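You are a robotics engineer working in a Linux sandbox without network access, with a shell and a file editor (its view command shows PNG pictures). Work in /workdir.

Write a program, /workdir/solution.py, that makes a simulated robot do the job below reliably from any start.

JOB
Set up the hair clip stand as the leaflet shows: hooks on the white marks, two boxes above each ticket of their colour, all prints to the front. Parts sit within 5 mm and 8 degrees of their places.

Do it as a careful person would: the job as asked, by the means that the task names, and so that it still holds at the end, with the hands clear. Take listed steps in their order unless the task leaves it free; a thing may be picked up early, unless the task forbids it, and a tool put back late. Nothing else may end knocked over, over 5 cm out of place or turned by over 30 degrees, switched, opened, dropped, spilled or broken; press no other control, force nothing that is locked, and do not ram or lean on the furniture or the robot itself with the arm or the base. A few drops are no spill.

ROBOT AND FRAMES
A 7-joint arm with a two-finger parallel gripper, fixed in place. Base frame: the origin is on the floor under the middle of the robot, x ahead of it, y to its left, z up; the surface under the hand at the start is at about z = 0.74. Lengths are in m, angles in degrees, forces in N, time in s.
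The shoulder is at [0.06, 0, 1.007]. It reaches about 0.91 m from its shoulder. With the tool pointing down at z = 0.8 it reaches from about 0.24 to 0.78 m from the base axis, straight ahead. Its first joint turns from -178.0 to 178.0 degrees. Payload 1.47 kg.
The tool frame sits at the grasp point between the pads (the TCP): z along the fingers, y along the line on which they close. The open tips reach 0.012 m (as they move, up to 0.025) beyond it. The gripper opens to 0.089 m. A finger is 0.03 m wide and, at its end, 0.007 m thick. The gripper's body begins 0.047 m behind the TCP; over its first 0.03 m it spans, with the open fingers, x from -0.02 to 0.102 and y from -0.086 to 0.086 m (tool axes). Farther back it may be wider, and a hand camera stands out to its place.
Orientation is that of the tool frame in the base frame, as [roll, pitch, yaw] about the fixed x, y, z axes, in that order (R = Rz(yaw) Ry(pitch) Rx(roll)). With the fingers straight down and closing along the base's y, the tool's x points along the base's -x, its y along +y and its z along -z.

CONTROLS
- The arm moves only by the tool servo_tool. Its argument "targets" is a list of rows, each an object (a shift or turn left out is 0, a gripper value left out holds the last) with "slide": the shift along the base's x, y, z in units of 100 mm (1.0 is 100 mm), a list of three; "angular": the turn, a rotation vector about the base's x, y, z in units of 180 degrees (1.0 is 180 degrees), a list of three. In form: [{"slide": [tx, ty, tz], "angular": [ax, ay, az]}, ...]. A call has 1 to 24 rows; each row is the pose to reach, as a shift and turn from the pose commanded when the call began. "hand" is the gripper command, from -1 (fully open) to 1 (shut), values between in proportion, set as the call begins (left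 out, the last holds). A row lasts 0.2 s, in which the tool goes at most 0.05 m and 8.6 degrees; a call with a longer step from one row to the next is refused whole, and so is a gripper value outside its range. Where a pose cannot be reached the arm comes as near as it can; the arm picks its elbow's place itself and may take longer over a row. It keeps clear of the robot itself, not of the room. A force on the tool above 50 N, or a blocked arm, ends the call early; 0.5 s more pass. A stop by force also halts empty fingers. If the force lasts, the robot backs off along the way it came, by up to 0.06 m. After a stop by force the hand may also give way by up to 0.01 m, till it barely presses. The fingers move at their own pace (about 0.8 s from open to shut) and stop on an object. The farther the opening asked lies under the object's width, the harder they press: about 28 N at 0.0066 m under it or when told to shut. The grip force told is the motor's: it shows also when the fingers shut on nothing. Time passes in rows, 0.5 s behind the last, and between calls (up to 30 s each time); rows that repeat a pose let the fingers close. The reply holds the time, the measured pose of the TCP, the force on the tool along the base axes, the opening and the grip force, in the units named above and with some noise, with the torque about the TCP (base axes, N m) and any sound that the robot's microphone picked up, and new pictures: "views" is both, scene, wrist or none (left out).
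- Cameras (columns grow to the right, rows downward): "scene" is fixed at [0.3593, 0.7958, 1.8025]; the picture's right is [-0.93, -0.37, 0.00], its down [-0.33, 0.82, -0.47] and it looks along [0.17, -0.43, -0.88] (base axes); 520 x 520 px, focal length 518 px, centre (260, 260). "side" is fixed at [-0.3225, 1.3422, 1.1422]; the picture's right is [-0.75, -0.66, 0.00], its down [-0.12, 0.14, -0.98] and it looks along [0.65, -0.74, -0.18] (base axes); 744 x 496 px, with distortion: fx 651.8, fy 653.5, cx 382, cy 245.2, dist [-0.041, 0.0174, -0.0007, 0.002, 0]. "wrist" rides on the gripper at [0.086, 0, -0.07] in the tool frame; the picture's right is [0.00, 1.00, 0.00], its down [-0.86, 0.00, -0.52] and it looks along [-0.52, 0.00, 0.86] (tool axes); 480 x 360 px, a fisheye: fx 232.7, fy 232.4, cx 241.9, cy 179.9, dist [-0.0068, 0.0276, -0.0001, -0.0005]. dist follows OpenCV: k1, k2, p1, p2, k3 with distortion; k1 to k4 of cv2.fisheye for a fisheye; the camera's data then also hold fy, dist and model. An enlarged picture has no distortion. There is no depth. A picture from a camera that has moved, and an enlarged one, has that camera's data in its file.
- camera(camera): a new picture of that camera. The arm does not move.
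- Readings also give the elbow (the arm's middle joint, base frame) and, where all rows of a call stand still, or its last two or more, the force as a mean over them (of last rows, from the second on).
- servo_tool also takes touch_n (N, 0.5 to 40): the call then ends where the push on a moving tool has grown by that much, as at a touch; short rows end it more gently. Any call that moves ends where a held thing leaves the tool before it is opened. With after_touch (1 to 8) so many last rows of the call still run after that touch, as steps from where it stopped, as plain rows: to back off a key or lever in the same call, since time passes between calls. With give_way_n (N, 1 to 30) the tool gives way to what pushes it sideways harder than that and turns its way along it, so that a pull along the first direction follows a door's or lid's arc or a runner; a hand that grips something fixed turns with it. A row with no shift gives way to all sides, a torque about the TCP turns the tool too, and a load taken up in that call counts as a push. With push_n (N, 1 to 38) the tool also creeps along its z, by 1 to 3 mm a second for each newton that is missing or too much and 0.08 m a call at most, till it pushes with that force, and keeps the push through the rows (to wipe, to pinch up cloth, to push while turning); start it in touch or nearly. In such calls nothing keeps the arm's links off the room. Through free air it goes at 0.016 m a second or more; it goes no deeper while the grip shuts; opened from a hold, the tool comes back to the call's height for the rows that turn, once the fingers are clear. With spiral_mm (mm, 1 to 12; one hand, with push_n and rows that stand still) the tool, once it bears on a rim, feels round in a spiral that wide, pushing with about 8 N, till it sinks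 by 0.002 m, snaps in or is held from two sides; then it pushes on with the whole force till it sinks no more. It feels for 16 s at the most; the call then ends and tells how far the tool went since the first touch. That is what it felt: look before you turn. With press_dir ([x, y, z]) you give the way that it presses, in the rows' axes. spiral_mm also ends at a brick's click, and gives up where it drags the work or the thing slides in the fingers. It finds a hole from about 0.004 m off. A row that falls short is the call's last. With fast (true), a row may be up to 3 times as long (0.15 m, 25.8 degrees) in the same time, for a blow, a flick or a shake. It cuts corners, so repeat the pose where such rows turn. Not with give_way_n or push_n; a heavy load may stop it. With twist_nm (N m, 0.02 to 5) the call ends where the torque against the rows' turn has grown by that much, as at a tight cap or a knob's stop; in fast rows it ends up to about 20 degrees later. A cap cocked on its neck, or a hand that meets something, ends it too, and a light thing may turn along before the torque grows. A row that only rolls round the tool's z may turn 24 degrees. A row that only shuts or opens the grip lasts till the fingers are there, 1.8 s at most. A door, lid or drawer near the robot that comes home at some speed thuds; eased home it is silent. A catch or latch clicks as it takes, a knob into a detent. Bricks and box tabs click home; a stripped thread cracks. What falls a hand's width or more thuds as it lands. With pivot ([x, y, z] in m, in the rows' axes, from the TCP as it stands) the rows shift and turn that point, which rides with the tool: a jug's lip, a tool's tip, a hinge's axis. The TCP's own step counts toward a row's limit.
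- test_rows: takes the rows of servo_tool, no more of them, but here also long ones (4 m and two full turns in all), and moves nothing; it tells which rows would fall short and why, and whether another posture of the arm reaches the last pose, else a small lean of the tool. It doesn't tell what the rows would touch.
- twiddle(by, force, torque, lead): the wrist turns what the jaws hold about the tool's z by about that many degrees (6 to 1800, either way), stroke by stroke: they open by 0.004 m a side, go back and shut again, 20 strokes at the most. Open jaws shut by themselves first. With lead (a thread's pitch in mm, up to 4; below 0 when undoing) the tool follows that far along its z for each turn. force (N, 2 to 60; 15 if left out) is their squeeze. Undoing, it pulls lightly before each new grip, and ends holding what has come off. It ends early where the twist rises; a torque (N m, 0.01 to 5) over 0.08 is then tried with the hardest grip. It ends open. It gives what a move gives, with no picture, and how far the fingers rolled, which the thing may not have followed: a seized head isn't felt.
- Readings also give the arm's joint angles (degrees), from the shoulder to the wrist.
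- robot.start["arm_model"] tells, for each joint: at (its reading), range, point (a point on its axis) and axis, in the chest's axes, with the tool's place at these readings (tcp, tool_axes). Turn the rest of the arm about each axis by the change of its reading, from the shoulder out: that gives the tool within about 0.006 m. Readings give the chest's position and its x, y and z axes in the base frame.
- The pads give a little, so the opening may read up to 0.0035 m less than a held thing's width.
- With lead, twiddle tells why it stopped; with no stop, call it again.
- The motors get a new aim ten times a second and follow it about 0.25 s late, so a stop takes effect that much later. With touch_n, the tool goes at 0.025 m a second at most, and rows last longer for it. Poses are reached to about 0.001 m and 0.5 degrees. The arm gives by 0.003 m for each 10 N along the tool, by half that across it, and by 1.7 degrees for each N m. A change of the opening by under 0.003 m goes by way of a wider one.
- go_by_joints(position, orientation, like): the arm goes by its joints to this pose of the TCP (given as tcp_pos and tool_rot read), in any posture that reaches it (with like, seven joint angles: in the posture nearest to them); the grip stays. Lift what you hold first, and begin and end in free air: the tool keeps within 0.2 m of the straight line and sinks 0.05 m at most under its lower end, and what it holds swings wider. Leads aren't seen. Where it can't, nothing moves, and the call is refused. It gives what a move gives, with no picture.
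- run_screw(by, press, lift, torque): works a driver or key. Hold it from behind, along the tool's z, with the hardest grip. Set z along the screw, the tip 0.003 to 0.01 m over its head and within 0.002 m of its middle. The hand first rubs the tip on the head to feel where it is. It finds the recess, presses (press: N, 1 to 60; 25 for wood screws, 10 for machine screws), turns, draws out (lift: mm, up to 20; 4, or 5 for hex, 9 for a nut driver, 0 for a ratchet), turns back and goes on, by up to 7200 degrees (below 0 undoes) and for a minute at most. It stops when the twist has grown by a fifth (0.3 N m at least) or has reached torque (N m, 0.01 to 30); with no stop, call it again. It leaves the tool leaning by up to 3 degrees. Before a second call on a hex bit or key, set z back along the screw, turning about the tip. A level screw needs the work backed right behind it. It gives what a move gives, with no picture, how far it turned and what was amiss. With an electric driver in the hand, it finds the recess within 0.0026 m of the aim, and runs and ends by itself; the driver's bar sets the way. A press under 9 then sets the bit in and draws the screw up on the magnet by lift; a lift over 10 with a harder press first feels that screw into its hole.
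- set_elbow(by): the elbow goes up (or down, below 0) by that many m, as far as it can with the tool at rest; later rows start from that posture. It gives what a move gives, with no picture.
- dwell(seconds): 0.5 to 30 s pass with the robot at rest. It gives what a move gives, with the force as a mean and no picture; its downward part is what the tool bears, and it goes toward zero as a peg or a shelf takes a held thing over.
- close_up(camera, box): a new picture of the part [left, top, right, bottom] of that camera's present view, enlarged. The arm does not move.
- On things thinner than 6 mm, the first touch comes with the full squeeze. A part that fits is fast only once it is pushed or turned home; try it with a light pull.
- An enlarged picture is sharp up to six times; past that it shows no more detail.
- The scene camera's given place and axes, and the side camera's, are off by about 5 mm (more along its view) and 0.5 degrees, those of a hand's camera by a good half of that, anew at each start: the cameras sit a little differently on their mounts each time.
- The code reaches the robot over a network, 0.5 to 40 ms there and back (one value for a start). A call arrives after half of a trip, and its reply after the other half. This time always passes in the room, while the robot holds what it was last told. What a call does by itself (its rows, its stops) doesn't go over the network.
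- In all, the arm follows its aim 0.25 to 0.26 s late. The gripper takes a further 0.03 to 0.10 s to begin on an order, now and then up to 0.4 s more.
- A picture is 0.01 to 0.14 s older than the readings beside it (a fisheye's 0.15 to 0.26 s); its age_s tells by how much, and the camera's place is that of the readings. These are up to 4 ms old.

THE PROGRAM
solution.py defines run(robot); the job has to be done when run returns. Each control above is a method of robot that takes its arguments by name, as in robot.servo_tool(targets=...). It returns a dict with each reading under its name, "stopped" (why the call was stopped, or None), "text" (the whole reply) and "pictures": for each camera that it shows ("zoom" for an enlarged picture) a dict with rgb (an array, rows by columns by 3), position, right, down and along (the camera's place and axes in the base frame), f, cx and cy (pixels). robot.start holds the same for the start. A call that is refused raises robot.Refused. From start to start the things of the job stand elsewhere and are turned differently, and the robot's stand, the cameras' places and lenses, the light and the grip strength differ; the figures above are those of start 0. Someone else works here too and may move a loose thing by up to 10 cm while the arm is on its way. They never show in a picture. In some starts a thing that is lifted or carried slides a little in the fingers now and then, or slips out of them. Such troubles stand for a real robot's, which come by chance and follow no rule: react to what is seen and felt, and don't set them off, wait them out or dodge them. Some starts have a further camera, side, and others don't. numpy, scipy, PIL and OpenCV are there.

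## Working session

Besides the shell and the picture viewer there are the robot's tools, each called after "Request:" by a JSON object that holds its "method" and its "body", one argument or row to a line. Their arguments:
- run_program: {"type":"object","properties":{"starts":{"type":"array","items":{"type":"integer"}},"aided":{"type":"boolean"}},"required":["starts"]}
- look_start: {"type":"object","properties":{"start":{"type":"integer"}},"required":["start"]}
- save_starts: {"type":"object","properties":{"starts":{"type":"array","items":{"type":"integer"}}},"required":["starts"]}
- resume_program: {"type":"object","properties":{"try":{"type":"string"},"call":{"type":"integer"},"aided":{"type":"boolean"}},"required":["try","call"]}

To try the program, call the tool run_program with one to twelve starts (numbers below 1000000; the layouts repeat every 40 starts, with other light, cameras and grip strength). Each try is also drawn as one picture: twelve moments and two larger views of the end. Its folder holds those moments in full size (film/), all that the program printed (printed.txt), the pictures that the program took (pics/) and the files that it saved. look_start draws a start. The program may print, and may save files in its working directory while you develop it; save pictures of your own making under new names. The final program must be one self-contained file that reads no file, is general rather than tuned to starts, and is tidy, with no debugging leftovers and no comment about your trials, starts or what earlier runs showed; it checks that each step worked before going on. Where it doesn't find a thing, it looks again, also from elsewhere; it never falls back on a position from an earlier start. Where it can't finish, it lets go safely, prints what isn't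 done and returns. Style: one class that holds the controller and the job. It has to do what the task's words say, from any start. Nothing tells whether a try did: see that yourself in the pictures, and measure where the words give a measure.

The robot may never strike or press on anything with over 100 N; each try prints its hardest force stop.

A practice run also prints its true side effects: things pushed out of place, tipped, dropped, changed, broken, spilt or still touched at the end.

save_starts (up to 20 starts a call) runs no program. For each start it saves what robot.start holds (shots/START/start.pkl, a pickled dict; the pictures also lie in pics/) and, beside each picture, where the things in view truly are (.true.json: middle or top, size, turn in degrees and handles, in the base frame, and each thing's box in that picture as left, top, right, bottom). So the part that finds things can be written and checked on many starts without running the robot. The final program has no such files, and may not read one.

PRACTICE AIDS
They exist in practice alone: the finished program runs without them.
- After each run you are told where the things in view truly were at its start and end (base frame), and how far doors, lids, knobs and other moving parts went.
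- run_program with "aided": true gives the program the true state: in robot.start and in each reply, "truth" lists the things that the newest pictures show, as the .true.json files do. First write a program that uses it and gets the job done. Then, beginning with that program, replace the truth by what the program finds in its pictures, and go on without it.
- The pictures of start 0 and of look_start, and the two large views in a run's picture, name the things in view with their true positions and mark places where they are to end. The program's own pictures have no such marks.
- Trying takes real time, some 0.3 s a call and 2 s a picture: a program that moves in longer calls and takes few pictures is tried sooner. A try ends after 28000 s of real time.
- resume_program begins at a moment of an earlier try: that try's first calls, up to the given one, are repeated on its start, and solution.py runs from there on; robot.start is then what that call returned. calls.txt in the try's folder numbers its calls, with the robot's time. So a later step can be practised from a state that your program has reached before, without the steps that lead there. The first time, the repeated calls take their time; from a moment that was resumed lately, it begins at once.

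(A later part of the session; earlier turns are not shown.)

```bash
cd /workdir; cat src/a_geometry.py src/b_shapes.py
```

```text
"""Sets up the hair clip stand: bar, hooks, two rows of boxes, header sign.

Lengths are in mm and angles in degrees; a pose is a 4 x 4 matrix in the base frame.
Parts are found by their colours in views from above, measured by fitting their edges in
the hand camera's pictures, and looked at again before each grasp and after each release.
"""
import itertools
from types import SimpleNamespace as Record

import cv2
import numpy as np
from scipy.spatial.transform import Rotation

TABLE_Z = 740.0


# ---------------------------------------------------------------- geometry

def shift(x=0.0, y=0.0, z=0.0):
    pose = np.eye(4)
    pose[:3, 3] = x, y, z
    return pose


def turn(axis, degrees):
    pose = np.eye(4)
    pose[:3, :3] = Rotation.from_euler(axis, degrees, degrees=True).as_matrix()
    return pose


def from_step(step):
    """The pose for a shift (mm) and a rotation vector (radians)."""
    pose = shift(*step[:3])
    pose[:3, :3] = Rotation.from_rotvec(step[3:]).as_matrix()
    return pose


def to_step(pose):
    return np.r_[pose[:3, 3], Rotation.from_matrix(pose[:3, :3]).as_rotvec()]


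def invert(pose):
    return np.linalg.inv(pose)


def apply(pose, points):
    return np.asarray(points, float) @ pose[:3, :3].T + pose[:3, 3]


def unit(vectors):
    return vectors / np.maximum(np.linalg.norm(vectors, axis=-1, keepdims=True), 1e-9)


def difference(a, b):
    """How far apart two poses are: (mm, degrees)."""
    step = to_step(invert(a) @ b)
    return np.linalg.norm(step[:3]), np.degrees(np.linalg.norm(step[3:]))


def blend(a, b, share):
    return a @ from_step(share * to_step(invert(a) @ b))


def block(x0, x1, y0, y1, z0, z1):
    """A cuboid as its low and its high corner."""
    return np.sort(np.array([[x0, y0, z0], [x1, y1, z1]], float), axis=0)


def solids(pose, blocks):
    """Cuboids set at a pose, as the poses of their middles and their half sizes."""
    blocks = np.asarray(blocks)
    middles = np.tile(np.eye(4), (len(blocks), 1, 1))
    middles[:, :3, 3] = blocks.mean(1)
    return pose[..., None, :, :] @ middles, (blocks[:, 1] - blocks[:, 0]) / 2


def distance_to(points, obstacles):
    """Distances of points (..., 3) to each obstacle (..., obstacles)."""
    poses, halves = obstacles
    local = (points @ np.concatenate(poses[:, :3, :3], axis=1)).reshape(points.shape[:-1] + (-1, 3))
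    local -= np.einsum('oji,oj->oi', poses[:, :3, :3], poses[:, :3, 3])
    return np.linalg.norm(np.maximum(np.abs(local) - halves, 0), axis=-1)


def clearance(poses, blocks, obstacles, enough=40.0):
    """For each pose, the least gap between the blocks set there and the obstacles."""
    middles, halves = solids(np.asarray(poses), blocks)
    near = distance_to(middles[..., :3, 3], obstacles) - np.linalg.norm(halves, axis=1)[:, None] < enough
    which, own, other = np.nonzero(near)
    a, b, half_a, half_b = middles[which, own], obstacles[0][other], halves[own], obstacles[1][other]
    rot = a[:, :3, :3].transpose(0, 2, 1) @ b[:, :3, :3]
    off = np.einsum('nji,nj->ni', a[:, :3, :3], b[:, :3, 3] - a[:, :3, 3])
    size = np.abs(rot)
    gap = np.maximum((np.abs(off) - half_a - np.einsum('nij,nj->ni', size, half_b)).max(1),
                     (np.abs(np.einsum('nji,nj->ni', rot, off)) - half_b
                      - np.einsum('nji,nj->ni', size, half_a)).max(1))
    for i, j in itertools.product(range(3), repeat=2):
        i1, i2, j1, j2 = (i + 1) % 3, (i + 2) % 3, (j + 1) % 3, (j + 2) % 3
        length = np.hypot(rot[:, i1, j], rot[:, i2, j])
        apart = (np.abs(off[:, i2] * rot[:, i1, j] - off[:, i1] * rot[:, i2, j])
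                 - half_a[:, i1] * size[:, i2, j] - half_a[:, i2] * size[:, i1, j]
                 - half_b[:, j1] * size[:, i, j2] - half_b[:, j2] * size[:, i, j1])
        gap = np.where(length > 0.05, np.maximum(gap, apart / np.maximum(length, 0.05)), gap)
    least = np.full(len(middles), enough)
    np.minimum.at(least, which, gap)
    return least


def hidden(points, eye, blocks):
    """Which points have one of the blocks between them and the eye."""
    ray = eye - points
    ray = np.where(np.abs(ray) < 1e-6, 1e-6, ray)[:, None]
    low = (blocks[:, 0] + 0.2 - points[:, None]) / ray
    high = (blocks[:, 1] - 0.2 - points[:, None]) / ray
    enter, leave = np.minimum(low, high).max(2), np.maximum(low, high).min(2)
    return ((enter < leave) & (leave > 0) & (enter < 1)).any(1)


# ---------------------------------------------------------------- arm

def read_arm(start):
    """The arm's joint axes and tool at the start readings, in the base frame."""
    model, chest, tool = start['arm_model'], np.eye(4), np.eye(4)
    chest[:3, :3], chest[:3, 3] = np.transpose(start['chest axes']), np.multiply(start['chest position'], 1000)
    tool[:3, :3] = Rotation.from_matrix(np.transpose(model['tool_axes'])).as_matrix()
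    tool[:3, 3] = np.multiply(model['tcp'], 1000)
    points = apply(chest, np.multiply(model['point'], 1000))
    return Record(at=np.array(model['at']), limits=np.array(model['range']), points=points, shoulder=points[0],
                  axes=unit(np.array(model['axis']) @ chest[:3, :3].T), tool=chest @ tool)


def forward(arm, joints):
    """Tool poses, joint places and joint axes for rows of joint angles."""
    frame = np.tile(np.eye(4), (len(joints), 1, 1))
    points, axes = [], []
    for point, axis, angle in zip(arm.points, arm.axes, np.radians(joints - arm.at).T[..., None, None]):
        points.append(frame[:, :3, :3] @ point + frame[:, :3, 3])
        axes.append(frame[:, :3, :3] @ axis)
        spin = np.zeros((4, 4))
        spin[:3, :3] = np.cross(np.eye(3), axis)
        spin[:3, 3] = -spin[:3, :3] @ point
        frame = frame @ (np.eye(4) + np.sin(angle) * spin + (1 - np.cos(angle)) * (spin @ spin))
    return frame @ arm.tool, np.stack(points, 1), np.stack(axes, 1)


def inverse(arm, poses, joints):
    """Joint angles for the poses, from a guess whose third joint is kept, and their strain.

    The strain grows near joint limits and the stretched arm, and is infinite out of reach.
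    """
    joints, free = np.array(joints, float), [0, 1, 3, 4, 5, 6]
    for _ in range(25):
        tool, points, axes = forward(arm, joints)
        spin = Rotation.from_matrix(poses[:, :3, :3] @ tool[:, :3, :3].transpose(0, 2, 1)).as_rotvec()
        error = np.hstack([(poses[:, :3, 3] - tool[:, :3, 3]) / 300, spin])
        if np.abs(error).max() < 1e-4:
            break
        rates = np.concatenate([np.cross(axes, tool[:, None, :3, 3] - points) / 300, axes], axis=2)[:, free]
        step = np.linalg.solve(rates @ rates.transpose(0, 2, 1) + 1e-3 * np.eye(6), rates @ error[..., None])[..., 0]
        joints[:, free] += np.degrees(step / np.maximum(1, np.abs(step).max(1, keepdims=True) / 0.5))
        joints[:, 3] = np.maximum(joints[:, 3], 28)
        joints[:, [0, 4, 6]] = (joints[:, [0, 4, 6]] + 180) % 360 - 180
    room = np.minimum(joints - arm.limits[:, 0], arm.limits[:, 1] - joints).min(1)
    strain = (np.maximum(0, 25 - room) / 8 + np.maximum(0, 50 - joints[:, 3]) / 6 + np.abs(joints[:, 2]) / 60
              + np.maximum(0, 25 - joints[:, 5]) / 20 + np.maximum(0, np.abs(joints[:, 4]) - 60) / 30)
    return joints, np.where((np.abs(error).max(1) < 1e-3) & (room > 4), strain, np.inf)


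def postures(arm, poses, swings=(0, -40, 40, -80, 80)):
    """For each pose, the easiest posture among several swings of the elbow, and its strain."""
    poses = np.asarray(poses)
    wrist = poses[:, :3, 3] - 150 * poses[:, :3, 2] - arm.shoulder
    heading = np.degrees(np.arctan2(wrist[:, 1], wrist[:, 0]))
    best, least = np.zeros((len(poses), 7)), np.full(len(poses), np.inf)
    for swing in swings:
        todo = np.nonzero((least > 0.2 + abs(swing) / 60) & (np.linalg.norm(wrist, axis=1) < 760))[0]
        if len(todo):
            guess = np.tile([0.0, 10, swing, 100, 0, 70, 0], (len(todo), 1))
            guess[:, 0] = heading[todo] - 0.7 * swing
            guess[:, 6] = heading[todo] - np.degrees(np.arctan2(-poses[todo, 0, 1], poses[todo, 1, 1])) - 180
            joints, strain = inverse(arm, poses[todo], guess)
            better = strain < least[todo]
            best[todo[better]], least[todo[better]] = joints[better], strain[better]
    return best, least


def arm_clearance(arm, joints, obstacles):
    """The least gap between the arm's links and the obstacles, for rows of joint angles."""
    _, points, _ = forward(arm, joints)
    elbow, wrist, flange = points[:, 3], points[:, 5], points[:, 6]
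    spine = np.stack([elbow + share * (wrist - elbow) for share in (0, 0.25, 0.5, 0.75, 1)] + [flange], 1)
    return distance_to(spine, obstacles).min((1, 2)) - 70


# ---------------------------------------------------------------- shapes

def fingertip(opening):
    """How far the fingertips reach beyond the TCP."""
    return np.sqrt(55 ** 2 - (opening / 2 - 9) ** 2) - 30


def hand_blocks(opening, stroke=0.0):
    """The gripper and its camera in the tool frame, with the room that the fingers sweep in a stroke."""
    pad, inner, tip = opening / 2, (opening - stroke) / 2, fingertip(opening)
    blocks = [block(-22, 22, -56, 56, -77, -47), block(-40, 40, -56, 56, -175, -77),
              block(-58, -25, -25, 25, -130, -75), block(68, 104, -17, 17, -98, -48),
              block(40, 85, -10, 10, -150, -88)]
    for side in (-1, 1):
        blocks += [block(-15, 15, side * inner, side * (pad + 7.5), tip - 12, tip),
                   block(-16, 16, side * inner, side * (pad + 12), tip - 38, tip - 12),
                   block(-18, 18, side * inner, side * (pad + 21), tip - 50, tip - 38),
                   block(-14, 14, side * inner, side * (pad + 42), -95, tip - 50)]
    return np.array(blocks)


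def inside(points, blocks, margin=0.0):
    """For each point and block, whether the point lies in the block."""
    return ((points[:, None] > blocks[:, 0] - margin) & (points[:, None] < blocks[:, 1] + margin)).all(2)


def make_shape(painted, mirror=(), lines=(), rods=(), unseen=()):
    """A part's model: coloured blocks, and points along the edges that a picture can show.

    mirror lists blocks that are there on both sides of x = 0, rods are (from, to, radius),
    and unseen blocks count for collisions only.
    """
    painted = list(painted) + [(colour, np.sort(b * [side, 1, 1], axis=0)) for colour, b in mirror for side in (-1, 1)]
    blocks = np.array([b for _, b in painted])
    segments = [(a, b, 0, 'line') for a, b in lines]
    segments += [(a, b, side * radius, 'rod') for a, b, radius in rods for side in (-1, 1)]
    for corners in blocks:
        corners = np.array(list(itertools.product(*corners.T)))
        segments += [(corners[i], corners[i | bit], 0, 'block') for i in range(8) for bit in (1, 2, 4) if not i & bit]
    edges = []
    for a, b, radius, sort in segments:
        span = np.subtract(b, a, dtype=float)
        count = int(np.ceil(1.5 * np.sqrt(np.linalg.norm(span))))
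        points = a + (np.arange(count)[:, None] + 0.5) / count * span
        if sort == 'block':
            across = 0.3 * np.eye(3)[span == 0]
            filled = sum(inside(points + np.dot(signs, across), blocks).any(1).astype(int)
                         for signs in itertools.product((-1, 1), repeat=2))
            points = points[(filled % 2 == 1) & (np.linalg.norm(span) > 2.5)]
        edges += [np.r_[point, unit(span), radius, sort == 'line' and a[1] == b[1]] for point in points]
    edges, body = np.array(edges), np.array(list(blocks) + list(unseen))
    middle = (edges[:, :3].min(0) + edges[:, :3].max(0)) / 2
    return Record(blocks=blocks, colours=[colour for colour, _ in painted], body=body, rods=rods,
                  middle=middle, points=edges[:, :3], tangents=edges[:, 3:6], radii=edges[:, 6],
                  on_face=edges[:, 7] > 0)


def ring(radius, y, z):
    points = [(radius * np.cos(a), y, z + radius * np.sin(a)) for a in np.linspace(0, 2 * np.pi, 17)]
    return list(zip(points, points[1:]))


def band(x):
    corners = [(x, -4, -11), (x, -4, 11), (x, 4, 11), (x, 4, -11)]
    return list(zip(corners, corners[1:] + corners[:1]))


NUMBERS = itertools.count()
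MARKS = (-85.0, 0.0, 85.0)
ROD = np.array([(0, -8, -22.8), (0, -78.2, -13.8), (0, -88.8, -9.5)])
HOLE_Z = 88.2

# Every part's front is its -y side. The bar's origin is its middle, a hook's the top of
# its clip, and every other part's the middle of its foot.
SHAPES = {
    'stand': make_shape(
        [('white', block(-150, 150, -70, 75, 0, 10)), ('red', block(-150, 150, -75, -70, 0, 35.7))],
        mirror=[('white', b) for b in (
            block(122.5, 143.2, 34.8, 65.7, 10, 200), block(122.5, 143.2, 46.2, 52.6, 200, 219.5),
            block(122.5, 143.2, 57.8, 65.7, 200, 219.5), block(136.6, 143.2, 52.6, 57.8, 200, 219.5),
            block(122.5, 143.2, 20.4, 34.8, 142.3, 150), block(122.5, 143.2, 20.4, 25.8, 150, 168),
            block(136.6, 143.2, 25.8, 34.8, 150, 168))]),
    'bar': make_shape(
        [('white', block(-4, 4, -4, 4, -11, 11))],
        mirror=[('black', block(4, 81, -4, 4, -11, 11)), ('white', block(81, 89, -4, 4, -11, 11)),
                ('black', block(89, 135, -4, 4, -11, 11))],
        lines=[line for x in MARKS for side in (-4, 4) for line in band(x + side)]),
    'hook': make_shape(
        [('white', block(-13, 13, -7.8, 7.8, -4, 0)), (None, block(-13, 13, -7.8, -4.2, -28.2, -4)),
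         (None, block(-13, 13, 4.2, 7.8, -26.2, -4))],
        rods=[(a, b, 1.75) for a, b in zip(ROD, ROD[1:])],
        unseen=[block(-2, 2, -28, -8, -24, -18), block(-2, 2, -60, -28, -21.5, -14), block(-2, 2, -90, -60, -17.5, -8.5)]),
    'box': make_shape([('own', block(-28, 28, -8, 8, 0, 72)), ('own', block(-28, 28, -1, 1, 72, 100.8))],
                      lines=ring(6.1, -1, HOLE_Z) + ring(6.1, 1, HOLE_Z)),
    'sign': make_shape([('sign', block(-135, 135, -2, 2, 0, 62))]),
    'bar holder': make_shape([('brown', block(-141, 141, -18.5, 18.5, 0, 10))]),
    'hook holder': make_shape([('brown', block(-85, 85, -50, 30, 0, 8)), (None, block(-85, 85, -4, 4, 8, 45))]),
    'carton': make_shape([('brown', block(-33.5, 33.5, -133, 133, 0, 32))]),
    'sign holder': make_shape([('brown', block(-141, 141, -16.5, 16.5, 0, 20))]),
    'leaflet': make_shape([('white', block(-220, 220, -15, 15, 0, 4))],
                          unseen=[block(-230, 230, 21 * k - 22, 150, 0, 47 * (k + 1)) for k in range(6)]),
}


def new_part(kind, pose, colour=None):
    return Record(number=next(NUMBERS), kind=kind, shape=SHAPES[kind], pose=pose, colour=colour, mounted=False)


def middle_of(part):
    return apply(part.pose, part.shape.middle)
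```

```bash
cd /workdir; cat src/g_job.py | head -520
```

```text
# ---------------------------------------------------------------- the controller and the job

class HairClipStand:
    """Drives the arm, keeps track of the parts on the table, and does the leaflet's steps.

    A step that goes wrong raises RuntimeError, and is tried again from a new look.
    """

    def __init__(self, robot):
        self.robot, self.arm = robot, read_arm(robot.start)
        self.note(robot.start)
        self.aim = self.tool
        self.camera_on_tool = invert(self.tool) @ read_view(robot.start['pictures']['wrist']).given
        self.mount_error = np.eye(4)
        self.table_rgb = self.table = self.bare = self.free_radius = self.stand = None
        self.step = self.in_work = self.held = self.held_width = self.hold = None
        self.parts, self.steps = [], []

    # ------------------------------------------------------------ moving

    def note(self, reply):
        self.tool = shift(*np.multiply(reply['tcp_pos'], 1000)) @ turn('xyz', reply['tool_rot'])
        self.joints, self.opening = np.array(reply['joint angles']), reply['opening'] * 1000
        return reply

    def moved(self, reply):
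        """Takes in a move's readings and makes sure that a held part is still there."""
        self.note(reply)
        if self.held:
            self.held.pose = self.tool @ invert(self.hold)
            if self.opening < 0.5 * self.held_width:
                self.aim, lost, self.held = self.tool, self.held, None
                raise RuntimeError(f'the {lost.kind} slipped out of the fingers')
        return reply['stopped']

    def jump(self, pose, joints):
        """Goes to a pose in free air by the joints, which also ends closest to it."""
        try:
            reply = self.robot.go_by_joints(
                position=list(pose[:3, 3] / 1000), like=list(joints),
                orientation=list(Rotation.from_matrix(pose[:3, :3]).as_euler('xyz', degrees=True)))
        except self.robot.Refused as refusal:
            raise RuntimeError(f'a move was refused: {refusal}') from refusal
        self.aim = pose
        if self.moved(reply) or difference(self.tool, pose)[0] > 6:
            self.aim = self.tool
            raise RuntimeError('a move through free air was stopped')

    def slide(self, poses, touch=None, pace=15.0):
        """Follows straight lines through the poses; with touch (N), tells whether a touch ended it."""
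        start, path = self.aim, [self.aim]
        for pose in poses:
            distance, angle = difference(path[-1], pose)
            count, origin = max(1, int(np.ceil(max(distance / pace, angle / 5)))), path[-1]
            path += [blend(origin, pose, k / count) for k in range(1, count + 1)]
        rows = [{'slide': list((pose[:3, 3] - start[:3, 3]) / 100),
                 'angular': list(to_step(pose @ invert(start))[3:] / np.pi)} for pose in path[1:25]]
        reply = self.robot.servo_tool(targets=rows, **({'touch_n': touch} if touch else {}))
        self.aim = path[len(rows)]
        if self.moved(reply):
            passed = [blend(a, b, share) for a, b in zip(path, path[1:]) for share in np.linspace(0, 1, 30)]
            self.aim = min(passed, key=lambda pose: np.linalg.norm(pose[:3, 3] - self.tool[:3, 3]))
            if not touch:
                raise RuntimeError('the hand met something on its way')
            return True
        return self.slide(path[25:], touch, pace) if len(path) > 25 else False

    def trim(self):
        """Takes out what the arm has left between its aim and its place."""
        for _ in range(2):
            miss = self.aim[:3, 3] - self.tool[:3, 3]
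            if not 0.7 < np.linalg.norm(miss) < 5:
                break
            self.moved(self.robot.servo_tool(targets=[{'slide': list(0.8 * miss / 100)}] * 2))

    def line_up(self, pose):
        """Comes to a nearby pose in free air as exactly as the arm can."""
        self.jump(pose, inverse(self.arm, pose[None], self.joints[None])[0][0])
        self.trim()

    def set_opening(self, opening):
        hand = float(np.clip(1 - opening / 44.5, -1, 1))
        self.note(self.robot.servo_tool(targets=[{}], hand=hand))

    def obstacles(self, but=None):
        """The table, the robot's own column and every part that is not in the hand."""
        x, y, z = self.arm.shoulder
        room = solids(np.eye(4), [block(-1500, 1500, -1500, 1500, TABLE_Z - 100, TABLE_Z),
                                  block(x - 80, x + 80, y - 80, y + 80, TABLE_Z, z + 70)])
        others = [solids(part.pose, part.shape.body) for part in self.parts if part not in (but, self.held)]
        return tuple(map(np.concatenate, zip(room, *others)))

    def leeway(self, joints):
        """Tool poses for rows of joint angles, and the least gap of hand, load and arm at each."""
        poses, obstacles = forward(self.arm, joints)[0], self.obstacles()
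        gaps = np.minimum(clearance(poses, hand_blocks(self.opening), obstacles),
                          arm_clearance(self.arm, joints, obstacles))
        if self.held:
            gaps = np.minimum(gaps, clearance(poses @ invert(self.hold), self.held.shape.body, obstacles))
        return poses, gaps

    def way_margin(self, stops):
        """The least ratio of room left to room needed, on a way by the joints through these postures."""
        weights = np.array([1, 1, 1, 1, 0.4, 0.4, 0.25]) / 1.2
        joints = np.concatenate([np.linspace(a, b, int(np.abs((b - a) * weights).max()) + 2)
                                 for a, b in zip(stops, stops[1:])])
        poses, gaps = self.leeway(joints)
        needed = np.full(len(gaps), 35.0)
        for end in (0, -1):
            away = np.linalg.norm(poses[:, :3, 3] - poses[end, :3, 3], axis=1)
            needed = np.minimum(needed, 0.7 * max(gaps[end], 4) + 0.15 * away)
        return (gaps / needed).min()

    def raised(self, joints, height):
        """A posture with the tool lifted to a height, and drawn in as far as the reach asks."""
        pose = forward(self.arm, joints[None])[0][0]
        inward = unit((self.arm.shoulder - pose[:3, 3]) * [1, 1, 0])
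        options = np.array([shift(*inward * pull + [0, 0, max(0, height - pose[2, 3])]) @ pose
                            for pull in (0, 25, 50, 100, 150, 200, 250)])
        found, strain = inverse(self.arm, options, np.tile(joints, (len(options), 1)))
        usable = np.isfinite(strain) & (np.abs(found - joints).max(1) < 90)
        return found[usable.argmax()] if usable.any() else joints

    def ways_to(self, joints):
        """Ways to a posture, from the straight one to ever higher ones."""
        yield [self.joints, joints]
        for height in TABLE_Z + np.array([160, 220, 280, 340, 400, 460]):
            up, over = self.raised(self.joints, height), self.raised(joints, height)
            yield from ([self.joints, up, joints], [self.joints, over, joints], [self.joints, up, over, joints])

    def travel(self, pose, joints):
        """Goes to a pose by the lowest way that keeps clear of everything known."""
        for _ in range(4):
            if self.leeway(self.joints[None])[1][0] > 8 or self.slide([shift(z=20) @ self.aim], touch=4):
                break
        way = next((way for way in self.ways_to(joints) if self.way_margin(way) >= 1), None)
        way = way or max(self.ways_to(joints), key=self.way_margin)
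        if self.way_margin(way) < 0.5:
            raise RuntimeError('there is no clear way')
        stops = []
        for a, b in zip(way, way[1:]):
            stops += list(np.linspace(a, b, int(np.ceil(np.abs(b - a)[:6].max() / 75 - 0.01)) + 1)[1:])
        for stop in stops[:-1]:
            self.jump(forward(self.arm, stop[None])[0][0], stop)
        self.jump(pose, joints)

    # ------------------------------------------------------------ looking

    def wrist_view(self, picture):
        view = read_view(picture)
        view.camera, view.tool, view.opening = view.given @ self.mount_error, self.tool, self.opening
        return view

    def look(self):
        """A picture from the hand, once the arm has come to rest."""
        reply = self.robot.servo_tool(targets=[{}], views='wrist')
        self.moved(reply)
        return self.wrist_view(reply['pictures']['wrist'])

    def zoom(self, view, points, margin=12.0):
        """An enlarged picture of the points in the view just taken."""
        pixels, size = project(view, points), np.array(view.rgb.shape[1::-1])
        half = np.clip(np.ptp(pixels, axis=0).max() / 2 + margin, 40, 120)
        centre = np.clip((pixels.min(0) + pixels.max(0)) / 2, half, size - half)
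        reply = self.robot.close_up(camera='wrist', box=[float(edge) for edge in np.r_[centre - half, centre + half]])
        return self.wrist_view(reply['pictures']['zoom'])

    def look_at(self, target, heading, tilt, distance):
        """Looks at a point from as nearly as it can the given way: heading and tilt of the line of sight."""
        options = list(itertools.product((0, -25, 25, -50, 50, 180), (0, -12, -24, 10), range(0, 360, 45), (1, 1.25)))
        sights = np.array([turn('z', heading + swing) @ turn('y', -tilt - nod) @ DOWN for swing, nod, _, _ in options])
        poses = np.array([shift(*target) @ sight @ turn('z', 90 + roll) @ shift(z=-distance * scale)
                          for sight, (_, _, roll, scale) in zip(sights, options)]) @ invert(self.camera_on_tool)
        lean = np.degrees(np.arccos(np.clip(-poses[:, 2, 2], -1, 1)))
        costs = (np.degrees(np.arccos(np.clip(sights[:, :3, 2] @ sights[0, :3, 2], -1, 1))) / 6 + lean / 25
                 + [4 * (scale - 1) for *_, scale in options])
        wrists = poses[:, :3, 3] - 150 * poses[:, :3, 2]
        indoors = on_table(wrists, self.table, 70) | (np.linalg.norm((wrists - self.arm.shoulder)[:, :2], axis=1) < 500)
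        poses, costs = poses[indoors & (lean < 65)], costs[indoors & (lean < 65)]
        joints, strain = postures(self.arm, poses)
        costs += strain + np.abs(joints - self.joints).max(1) / 150
        costs[self.leeway(joints)[1] < 25] = np.inf
        if not np.isfinite(costs).any():
            raise RuntimeError('there is no place to look from')
        self.travel(poses[costs.argmin()], joints[costs.argmin()])
        return self.look()

    def heading_of(self, point):
        return np.degrees(np.arctan2(*(point - self.arm.shoulder)[1::-1]))

    def read_colours(self, views, covered=()):
        for view in views:
            if not hasattr(view, 'colours'):
                view.colours = colour_maps(view.rgb, self.table_rgb)
            view.open = open_pixels(view, covered)

    def others(self, part):
        return [other for other in self.parts if other is not part]

    def of_kind(self, *kinds):
        return [part for part in self.parts if part.kind in kinds]

    def loose(self, kind, colour):
        return [part for part in self.of_kind(kind) if part.colour == colour and not part.mounted]

    def look_closely(self, part):
        """A picture of a part from where the hand is, and an enlarged one."""
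        view = self.look()
        return [view, self.zoom(view, apply(part.pose, part.shape.points))]

    def look_around(self, target, distance):
        """Pictures of a place from three sides."""
        return [self.look_at(target, self.heading_of(target) + swing, 22, distance) for swing in (70, 180, -70)]

    def refit(self, part, views, slack, **options):
        """Fits a part to the views, and tells whether it is about where it was taken to be."""
        before = part.pose
        fit_edges([part], views, slack, self.others(part), **options)
        if part.support < 0.55:
            part.pose = before
        elif part is self.stand:
            pose, part.pose = part.pose, before
            self.shift_stand(pose)
        return part.support >= 0.55

    def turn_to_print(self, part, views):
        """Turns a part's model round if the views show its print on the other side; tells if it did."""
        wrong = print_evidence(views, part, self.parts) < -0.06
        if wrong:
            part.pose = part.pose @ turn('z', 180)
        return wrong

    # ------------------------------------------------------------ finding the parts

    def find(self, views, kind, colour=None, wanted=1, centre=None, radius=None):
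        """The best few places of a kind of part, over the whole table or, from close views, about a centre."""
        close = centre is not None and kind in HOLDERS
        if centre is None:
            centre, radius = (self.table.min(0) + self.table.max(0)) / 2, np.ptp(self.table, axis=0).max() / 2
        taken = [part for part in self.parts if HOLDERS.get(kind) != part.kind and HOLDERS.get(part.kind) != kind
                 and not part.mounted and part is not self.held]

        def allowed(places):
            free = on_table(places, self.table, -40 if kind == 'leaflet' else -10)
            return free & (distance_to(places + [0, 0, 5], bodies_of(taken)).min(-1) > 4) if taken else free

        found = [part for rest in RESTS.get(kind, [np.eye(4)]) + (FALLEN[kind] if close else [])
                 for part in candidates(views, kind, colour, rest, centre, radius, allowed, 2 + 2 * wanted)]
        for part in found:
            fit_edges([part], views, LOOSE if close else STANDING, self.parts if close else self.of_kind('stand'))
        best = []
        for part in sorted(found, key=lambda part: -part.score - part.support):
            sure = part.score > 0.45 and part.support > 0.55 if close else part.score + part.support > 0.9
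            if sure and all(apart(part, other) for other in best + self.of_kind(kind)):
                best.append(part)
        for part in best[:wanted]:
            if kind in ('box', 'sign', 'leaflet') and part.pose[:2, 1] @ (part.pose[:3, 3] - self.arm.shoulder)[:2] < 0:
                part.pose = part.pose @ turn('z', 180)
        return best[:wanted]

    def sweep(self, radius, height):
        """Pictures of the whole table from an arc high above it."""
        scene = read_view(self.robot.start['pictures']['scene'])
        green = table_pixels(scene.rgb)
        self.table_rgb = np.median(scene.rgb[green], axis=0)
        rays = np.c_[(np.argwhere(green)[::20, ::-1] - scene.centre) / scene.focal, np.ones(green.sum())[::20]]
        rays = rays @ scene.camera[:3, :3].T
        points = scene.camera[:3, 3] + rays * (TABLE_Z - scene.camera[2, 3]) / rays[:, 2:]
        right, left = np.percentile([self.heading_of(point) for point in points], [2, 98])
        views = []
        for heading in np.linspace(left - 10, right + 10, 5):
            pose = (shift(*self.arm.shoulder[:2]) @ turn('z', heading) @ shift(radius, 0, TABLE_Z + height)
                    @ turn('y', -35) @ turn('z', 180) @ DOWN)
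            self.travel(pose, postures(self.arm, [pose])[0][0])
            views.append(self.look())
        self.table_rgb = np.median(np.concatenate([view.rgb[table_pixels(view.rgb)] for view in views]), axis=0)
        return views

    def survey(self, radius, height):
        """Finds the things on the table, measures the stand, and lists the steps by its tickets."""
        views = self.sweep(radius, height)
        self.parts = []
        self.read_colours(views)
        self.bare, self.free_radius = bare_table(views)
        self.table = cv2.convexHull(self.bare[:, :2].astype(np.float32))[:, 0]
        for kind in ('stand', 'leaflet'):
            self.parts += self.find(views, kind)
            self.read_colours(views, self.parts)
        if not self.of_kind('stand'):
            raise RuntimeError('the stand was not found')
        self.stand, = self.of_kind('stand')
        self.study_stand(views)
        tickets = self.read_tickets()
        for kind in ('carton', 'hook holder', 'sign'):
            self.parts += self.find(views, kind)
        for sign in self.of_kind('sign'):
            self.parts += self.find(views, 'sign holder', centre=middle_of(sign), radius=130)
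            self.turn_to_print(sign, views)
        for kind in ('bar holder', 'bar'):
            self.parts += self.find(views, kind)
        for kind in ('box', 'hook'):
            for holder in self.of_kind(HOLDERS[kind]):
                self.take_stock(middle_of(holder), kind)
        self.steps = list_steps(tickets)

    def take_stock(self, place, kind):
        """Looks closely round a place, and there finds anew the loose parts of a kind, and their holder."""
        views = self.look_around(np.r_[place[:2], TABLE_Z + 25], 240 if kind == 'hook' else 310)
        self.read_colours(views, self.of_kind('stand', 'leaflet'))
        for part in self.of_kind(HOLDERS[kind], kind):
            if not part.mounted and np.linalg.norm((middle_of(part) - place)[:2]) < 170:
                self.parts.remove(part)
        for sort, colour, count in STOCK[kind]:
            missing = count - sum(part.colour == colour for part in self.of_kind(sort))
            if missing:
                self.parts += self.find(views, sort, colour, missing, place, 200)
        for part in self.of_kind(kind):
            if not part.mounted:
                self.turn_to_print(part, views)

    def missing(self, kind, colour):
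        wanted = sum((step.kind, step.colour) == (kind, colour) for step in self.steps)
        return wanted - sum(part.colour == colour for part in self.of_kind(kind))

    def search(self, step):
        """Looks for a step's part where it was last, then at its holder, the stand and all over the table."""
        places = [step.last_seen] if step.last_seen is not None else []
        places += [middle_of(part) for part in self.of_kind(HOLDERS[step.kind]) + [self.stand]]
        places += [apply(shift(*self.arm.shoulder) @ turn('z', heading), [radius, 0, 0])
                   for radius in (450, 680) for heading in range(-180, 180, 30)]
        done = []
        for place in places:
            if not self.missing(step.kind, step.colour):
                return
            if on_table(place, self.table, -20) and all(np.linalg.norm((place - old)[:2]) > 110 for old in done):
                done.append(place)
                self.take_stock(place, step.kind)

    def find_stand(self):
        """Finds the stand near its last place, and takes what is on it along."""
        stand = self.stand
        views = self.look_around(apply(stand.pose, [0, 0, 70]), 420)
        self.read_colours(views, self.of_kind('leaflet'))
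        known, self.parts = self.parts, self.of_kind('leaflet')
        found = self.find(views, 'stand', centre=middle_of(stand), radius=160)
        self.parts = known
        if not found:
            raise RuntimeError('the stand was not found')
        self.shift_stand(found[0].pose)

    def shift_stand(self, pose):
        change = pose @ invert(self.stand.pose)
        for part in self.parts:
            if part.mounted or part is self.stand:
                part.pose = change @ part.pose

    def heading_on_stand(self, axis):
        return np.degrees(np.arctan2(self.stand.pose[1, axis], self.stand.pose[0, axis]))

    def study_stand(self, far_views):
        """Measures the stand, and with it the hand camera's true place."""
        target, front = apply(self.stand.pose, [0, 0, 70]), self.heading_on_stand(1)
        swings = sorted((0, 90, 180, 270), key=lambda swing: (self.heading_of(target) - front - swing) % 360)
        views = [self.look_at(target, front + swing, 30, 330) for swing in swings]
        error = fit_edges([self.stand], views + far_views, [10, 10, 1, 0.05, 0.05, 5],
                          mount_slack=[3, 3, 4, 0.4, 0.4, 0.4], reaches=(8, 6, 4, 3, 2, 1.5, 1, 1, 1))
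        if min(edge_support(self.stand, [view], [self.stand])[0] for view in views) < 0.6:
            raise RuntimeError('the stand could not be measured')
        self.mount_error = self.mount_error @ error

    def read_tickets(self):
        """The colour of the ticket under each mark."""
        view = self.look_at(apply(self.stand.pose, [0, -72, 25]), self.heading_on_stand(1), 40, 230)
        self.read_colours([view])
        if not self.refit(self.stand, [view], LEVEL):
            raise RuntimeError('the stand is not where it was')

        def match(x, colour):
            pixels = project(view, apply(self.stand.pose, patch(x - 26, x + 26, -75.3, 24, 31)))
            return sample(view.colours[colour], pixels[None]).mean()

        order = max(itertools.permutations(BOX_COLOURS), key=lambda colours: sum(map(match, MARKS, colours)))
        return dict(zip(MARKS, order))

    # ------------------------------------------------------------ planning a grasp

    def rate(self, poses, opening, obstacles):
        """For rows of tool poses close to each other, a cost by their gaps and strain, and the first postures."""
        gaps = clearance(poses.reshape(-1, 4, 4), hand_blocks(opening), obstacles, 8).reshape(poses.shape[:2])
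        costs, first = gap_costs(gaps.min(1)), np.zeros((len(poses), 7))
        clear = np.isfinite(costs)
        if clear.any():
            first[clear], strain = postures(self.arm, poses[clear, 0])
            for column in range(1, poses.shape[1]):
                joints, more = inverse(self.arm, poses[clear, column], first[clear])
                usable = (np.abs(joints - first[clear]).max(1) < 60) & (arm_clearance(self.arm, joints, obstacles) > 5)
                strain = np.where(usable, np.maximum(strain, more), np.inf)
            costs[clear] += strain
        return costs, first

    def rate_route(self, part, holds, width, route):
        """Costs and first postures for taking a part along a route with these holds, and letting go."""
        poses = [pose @ holds for pose in route] + [route[-1] @ holds @ shift(z=-back) for back in (25, BACK_OFF)]
        return self.rate(np.stack(poses, 1), width + 2 * RELEASE_GAP, self.obstacles(but=part))

    def pick_options(self, part):
        """Batches of the grips with which the hand can go down to a part, close on it alone and lift it."""
        batches = []
        for grips in GRIPS[part.kind]:
            picks = part.pose @ grips.reaches
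            wrists = np.linalg.norm(picks[:, :3, 3] - 150 * picks[:, :3, 2] - self.arm.shoulder, axis=1)
            order = np.argsort(grips.costs)
            order = order[(picks[order, 2, 2] < -0.5) & (wrists[order] < 745)]
            batches += [(grips.costs[order[i]], grips, order[i:i + 120]) for i in range(0, len(order), 120)]
        for least, grips, batch in sorted(batches, key=lambda batch: batch[0]):
            picks = part.pose @ grips.reaches[batch]
            stops = [picks @ shift(z=-back) for back in (BACK_OFF, 30, 12, 0)] + [shift(z=LIFTS[part.kind]) @ picks]
            costs, joints = self.rate(np.stack(stops, 1), grips.opening, self.obstacles())
            closing = hand_blocks(grips.opening, grips.opening - grips.width)
            costs += grips.costs[batch] + gap_costs(clearance(picks, closing, self.obstacles(but=part), 8))
            usable = np.isfinite(costs)
            if usable.any():
                yield Record(least=least, grips=grips, chosen=batch[usable], costs=costs[usable], joints=joints[usable])

    def plan(self, part, route, options=None):
        """The best grip with which the part can be both picked up and taken along the route."""
        best = None
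        for batch in self.pick_options(part) if options is None else options:
            if best and best.cost < batch.least:
                break
            grips = batch.grips
            costs = batch.costs + self.rate_route(part, grips.holds[batch.chosen], grips.width, route)[0]
            i = costs.argmin()
            if costs[i] < (best.cost if best else np.inf):
                best = Record(cost=costs[i], width=grips.width, opening=grips.opening, joints=batch.joints[i],
                              hold=grips.holds[batch.chosen[i]], reach=grips.reaches[batch.chosen[i]])
        return best

    def resting_routes(self, part, fallen=False):
        """Routes to free places for setting a part down, those with it upright and nearby first."""
        if part.kind == 'sign':
            places = [holder.pose @ turn('z', yaw) @ RESTS['sign'][0]
                      for holder in self.of_kind('sign holder') for yaw in (0, 180)]
            yield from ([shift(z=z) @ place for z in (45, 25, 0)] for place in places)
        reach = np.linalg.norm((self.bare - self.arm.shoulder)[:, :2], axis=1)
        spots = self.bare[(self.free_radius > 55) & (self.bare[:, :2] % 50 == 0).all(1) & (reach > 330) & (reach < 660)]
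        spots = spots[np.argsort(np.linalg.norm(spots - middle_of(part), axis=1))]
        around = bodies_of(self.others(part))
        for rest in SET_DOWN[part.kind] + (FALLEN[part.kind] if fallen else []):
            rest = shift(*-apply(rest, part.shape.middle)[:2]) @ rest
            places = np.array([shift(*spot) @ turn('z', yaw) @ rest for spot in spots for yaw in range(0, 360, 45)])
            for place in places[clearance(places, part.shape.body, around) > 35][:64]:
                corners = apply(place, part.shape.points[::8])[:, None, :2]
                if (self.free_radius[np.linalg.norm(corners - self.bare[:, :2], axis=2).argmin(1)] > 20).all():
                    yield [shift(z=z) @ place for z in (60, 25, 0)]

    # ------------------------------------------------------------ picking and placing

    def hover(self, part, route):
        """Brings the open hand over a part, as a fresh look shows it, and returns the plan for its grasp."""
        # From above, the sign shows only its edge, which tells too little of where its ends are.
        more = self.look_around(middle_of(part), 300) if part.kind == 'sign' else []
        if more and not self.refit(part, more, STANDING):
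            raise RuntimeError('the sign is not where it was')
        for _ in range(4):
            plan, before = self.plan(part, route), part.pose
            if not plan:
                raise RuntimeError(f'there is no way to grip the {part.kind}')
            self.set_opening(plan.opening)
            self.travel(part.pose @ plan.reach @ shift(z=-BACK_OFF), plan.joints)
            views = self.look_closely(part)
            if not (self.refit(part, views, LEVEL) or self.refit(part, views, LEVEL, reaches=WIDE_REACHES)):
                raise RuntimeError(f'the {part.kind} is not where it was')
            if difference(before, part.pose)[0] < 5:
                if more:
                    self.refit(part, views + more, STANDING)
                return plan
            more = []
        raise RuntimeError(f'the {part.kind} could not be measured')

    def pick(self, part, route, lift):
        """Grips a part in a way that suits the route, and lifts it."""
        plan = self.hover(part, route)
        pose = part.pose @ plan.reach
        self.line_up(pose @ shift(z=-30))
        if self.slide([pose], touch=5) and difference(self.tool, pose)[0] > 2:
            raise RuntimeError(f'the fingers met something beside the {part.kind}')
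        self.trim()
        self.set_opening(0)
        if not -4.5 < self.opening - plan.width < 3:
            raise RuntimeError(f'the fingers did not close on the {part.kind}')
        miss = (invert(self.aim) @ self.tool)[:3, 3] * [1, 0, 1]
        self.held, self.held_width, self.hold = part, plan.width, plan.hold @ shift(*miss)
        self.slide([shift(z=lift) @ self.aim], pace=12)

    def carry(self, route, above=0.0):
        """Takes the held part to the beginning of a route, or to a height above that."""
        (cost,), (joints,) = self.rate_route(self.held, self.hold[None], self.held_width, route)
        if not np.isfinite(cost):
            raise RuntimeError(f'the {self.held.kind} cannot be placed as it is held')
        pose = route[0] @ self.hold
        if above:
            joints = self.raised(joints, pose[2, 3] + above)
            pose = forward(self.arm, joints[None])[0][0]
        self.travel(pose, joints)

    def measure_held(self):
        """Finds out whether the held part has slid or turned between the pads; returns the pictures."""
        part, across, views = self.held, self.tool[:3, 1], self.look_closely(self.held)
        level = unit(np.cross(across, [0, 0, 1]) + 1e-3 * self.tool[:3, 0])
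        axes = np.transpose([level, across, np.cross(level, across)])
        if not (self.refit(part, views, HELD[part.kind], axes=axes)
                or self.refit(part, views, [8, 0.1, 10, 0.1, 10, 0.1], axes=axes, reaches=WIDE_REACHES)):
            raise RuntimeError(f'the {part.kind} has shifted too far in the fingers')
        self.turn_to_print(part, views[:1])
        self.hold = invert(part.pose) @ self.tool
        return views

    def bring(self, step):
        """Takes the held part to the stand in two stages, looking at both after each."""
```

```bash
cd /workdir; cat src/g_job.py | sed -n 519,720p
```

```text
    def bring(self, step):
        """Takes the held part to the stand in two stages, looking at both after each."""
        for _ in range(2):
            self.carry(route_for(step, self.stand), above=130)
            if self.refit(self.stand, self.measure_held()[:1], LEVEL):
                self.carry(route_for(step, self.stand))
                if self.refit(self.stand, self.measure_held(), LEVEL):
                    return
            self.find_stand()
        raise RuntimeError('the stand could not be measured')

    def insert(self, route):
        """Takes the held part along a route into its place, feeling to the sides if it catches."""
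        kind = self.held.kind
        for nudge in NUDGES[kind]:
            poses = [shift(*route[-1][:3, :3] @ nudge) @ pose @ self.hold for pose in route]
            if kind == 'box':
                poses[3:] = [pose @ self.hold for pose in route[3:]]
            self.line_up(poses[1])
            self.slide(poses[2:-1] + [shift(z=-1.5) @ poses[-1]], touch=4 if kind == 'box' else 7, pace=5)
            if difference(self.tool, poses[-1])[0] < NEAR_ENOUGH[kind]:
                return
            self.slide(poses[1:2], pace=5)
        self.slide(poses[:1], pace=5)
        raise RuntimeError(f'the {kind} did not go in')

    def release(self):
        self.held = None
        self.set_opening(self.held_width + 2 * RELEASE_GAP)
        self.slide([self.aim @ shift(z=-BACK_OFF)], pace=12)

    def set_down(self, route):
        """Lowers the held part at the end of a route till it rests, and lets go."""
        self.carry(route)
        self.line_up(route[1] @ self.hold)
        self.slide([shift(z=-6) @ route[-1] @ self.hold], touch=4, pace=5)
        self.held.pose = shift(z=route[-1][2, 3] - self.held.pose[2, 3]) @ self.held.pose
        self.release()

    def put_aside(self):
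        """Sets the held part down wherever that can be done as it is held."""
        for route in self.resting_routes(self.held, fallen=True):
            if np.isfinite(self.rate_route(self.held, self.hold[None], self.held_width, route)[0][0]):
                return self.set_down(route)
        raise RuntimeError(f'there is no place to set the {self.held.kind} down')

    def regrip(self, part, route):
        """Moves a part that cannot be taken along the route as it lies to where it can."""
        start, options = part.pose, list(self.pick_options(part))
        for aside in self.resting_routes(part) if options else []:
            if self.plan(part, aside, options):
                part.pose = aside[-1]
                helps, part.pose = self.plan(part, route), start
                if helps:
                    self.pick(part, aside, LIFTS[part.kind])
                    return self.set_down(aside)
        raise RuntimeError(f'there is no way to grip the {part.kind}')

    # ------------------------------------------------------------ the job

    def choose(self, step, route):
        """The loose part to use for a step: one that went astray, else the easiest to take."""
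        parts = self.loose(step.kind, step.colour)
        if not parts:
            raise RuntimeError(f'no {step.kind} was found')
        if step.last_seen is not None:
            return min(parts, key=lambda part: np.linalg.norm(middle_of(part) - step.last_seen))
        return min(parts, key=lambda part: getattr(self.plan(part, route), 'cost', np.inf))

    def mount(self, step):
        """Fetches a loose part for a step and puts it in its place."""
        if self.missing(step.kind, step.colour):
            self.search(step)
        route = route_for(step, self.stand)
        part = self.in_work = self.choose(step, route)
        if not self.plan(part, route):
            self.regrip(part, route)
        self.pick(part, route, LIFTS[part.kind])
        self.bring(step)
        self.insert(route_for(step, self.stand))
        part.mounted, step.part, self.in_work = True, part, None
        self.release()

    def adjust(self, step):
        """Shifts a part that is on the stand, but not quite in its place."""
        part, seat = step.part, self.stand.pose @ seat_of(step, self.stand)
        if part.kind != 'box' and misfit(step, self.stand)[1] > 4:
            part.mounted, step.part, step.last_seen = False, None, middle_of(part)
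            return self.mount(step)
        if part.kind == 'hook':
            seat = shift(*seat[:3, 3] - part.pose[:3, 3]) @ part.pose
        route = [shift(z=3) @ seat, seat]
        self.pick(part, route, 3)
        try:
            self.slide(route[:1] @ self.hold, touch=7, pace=4)
            self.trim()
            self.slide(route[1:] @ self.hold, touch=7, pace=4)
        finally:
            self.release()

    def locate_mounted(self, step, views):
        """Fits a step's part to the views, and tells whether it is on the stand."""
        part, fits = step.part, []
        for number, part.pose in enumerate(likely_poses(step, self.stand)):
            fit_edges([part], views, MOUNTED[part.kind], self.others(part), axes=self.stand.pose[:3, :3],
                      reaches=(4, 3, 2, 1.5, 1, 1))
            if number == 0 and part.support > 0.75:
                return True
            colour = colour_support(views[::2], part, self.parts) - 0.6 if part.kind == 'box' else 0
            if all(apart(part, other, 12) for other in self.of_kind(part.kind) if other is not part):
                fits.append((part.support + colour - 0.01 * number, part.pose))
        merit, part.pose = max(fits, key=lambda fit: fit[0], default=(0, part.pose))
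        return merit > 0.55

    def inspect(self):
        """Measures what is on the stand, and strikes out the steps whose part is gone.

        Hooks and boxes show best from the stand's ends, the bar and the sign from its front.
        """
        hooked = any(step.part for step in self.steps if step.kind == 'hook')
        steps = [step for step in self.steps if step.part and not (step.kind == 'bar' and hooked)]
        for _ in range(2):
            target, views = apply(self.stand.pose, [0, np.mean(ROWS), 150]), []
            swings = [0, 90, 180] if any(step.kind in ('bar', 'sign') for step in steps) else [0, 180]
            for swing in swings[::1 if (self.tool[:3, 3] - target) @ self.stand.pose[:3, 0] < 0 else -1]:
                views.append(self.look_at(target, self.heading_on_stand(0) + swing, 36, 280))
                views.append(self.zoom(views[-1], apply(self.stand.pose, INSPECTED)))
            if self.refit(self.stand, views, LEVEL):
                break
            self.find_stand()
        else:
            raise RuntimeError('the stand could not be measured')
        self.read_colours(views[::2])
        for step in steps:
            if (step.base and not step.base.part) or not self.locate_mounted(step, views):
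                print(f'the {step.name} is not on the stand')
                self.parts.remove(step.part)
                step.part, step.last_seen = None, middle_of(step.part)

    def recover(self):
        """Gets the hand empty and free after a mishap, and forgets where the part in work was."""
        try:
            if self.held:
                self.put_aside()
            elif self.in_work:
                self.set_opening(GRIPS[self.in_work.kind][0].opening)
                self.slide([shift(z=40) @ self.aim], touch=10)
        except RuntimeError as trouble:
            print(trouble)
        if self.in_work and not self.held:
            self.parts.remove(self.in_work)
            self.step.last_seen, self.in_work = middle_of(self.in_work), None

    def attempt(self, action, *arguments):
        """Does an action, and clears up after it if it goes wrong."""
        try:
            action(*arguments)
        except RuntimeError as trouble:
            print(trouble)
            self.recover()

    def next_step(self):
        """The first step that needs work and has tries left; none once a part cannot be mounted."""
        for step in self.steps:
            if not step.part:
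                return step if step.tries < 4 else None
            along, up, turned = misfit(step, self.stand)
            loaded = any(other.part for other in self.steps if other.base is step)
            askew = turned > 6.5 if step.kind == 'box' else up > 4
            slid = step.kind in ('hook', 'box') and abs(along) > (3.5 if loaded else 2.2)
            if step.tries < 4 and (askew or slid):
                return step

    def run(self):
        for radius, height in SWEEPS:
            if not self.steps:
                self.attempt(self.survey, radius, height)
        while not self.held and self.next_step():
            self.step = self.next_step()
            self.step.tries += 1
            self.attempt(self.adjust if self.step.part else self.mount, self.step)
            self.attempt(self.inspect)
        self.report()

    def report(self):
        if not self.steps:
            print('Nothing is done: the stand was not found.')
        for step in self.steps:
            along, up, turned = misfit(step, self.stand) if step.part else [np.inf] * 3
            if np.hypot(along, up) > 5 or turned > 8:
                print(f'Not done: the {step.name} is not in its place.')
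```

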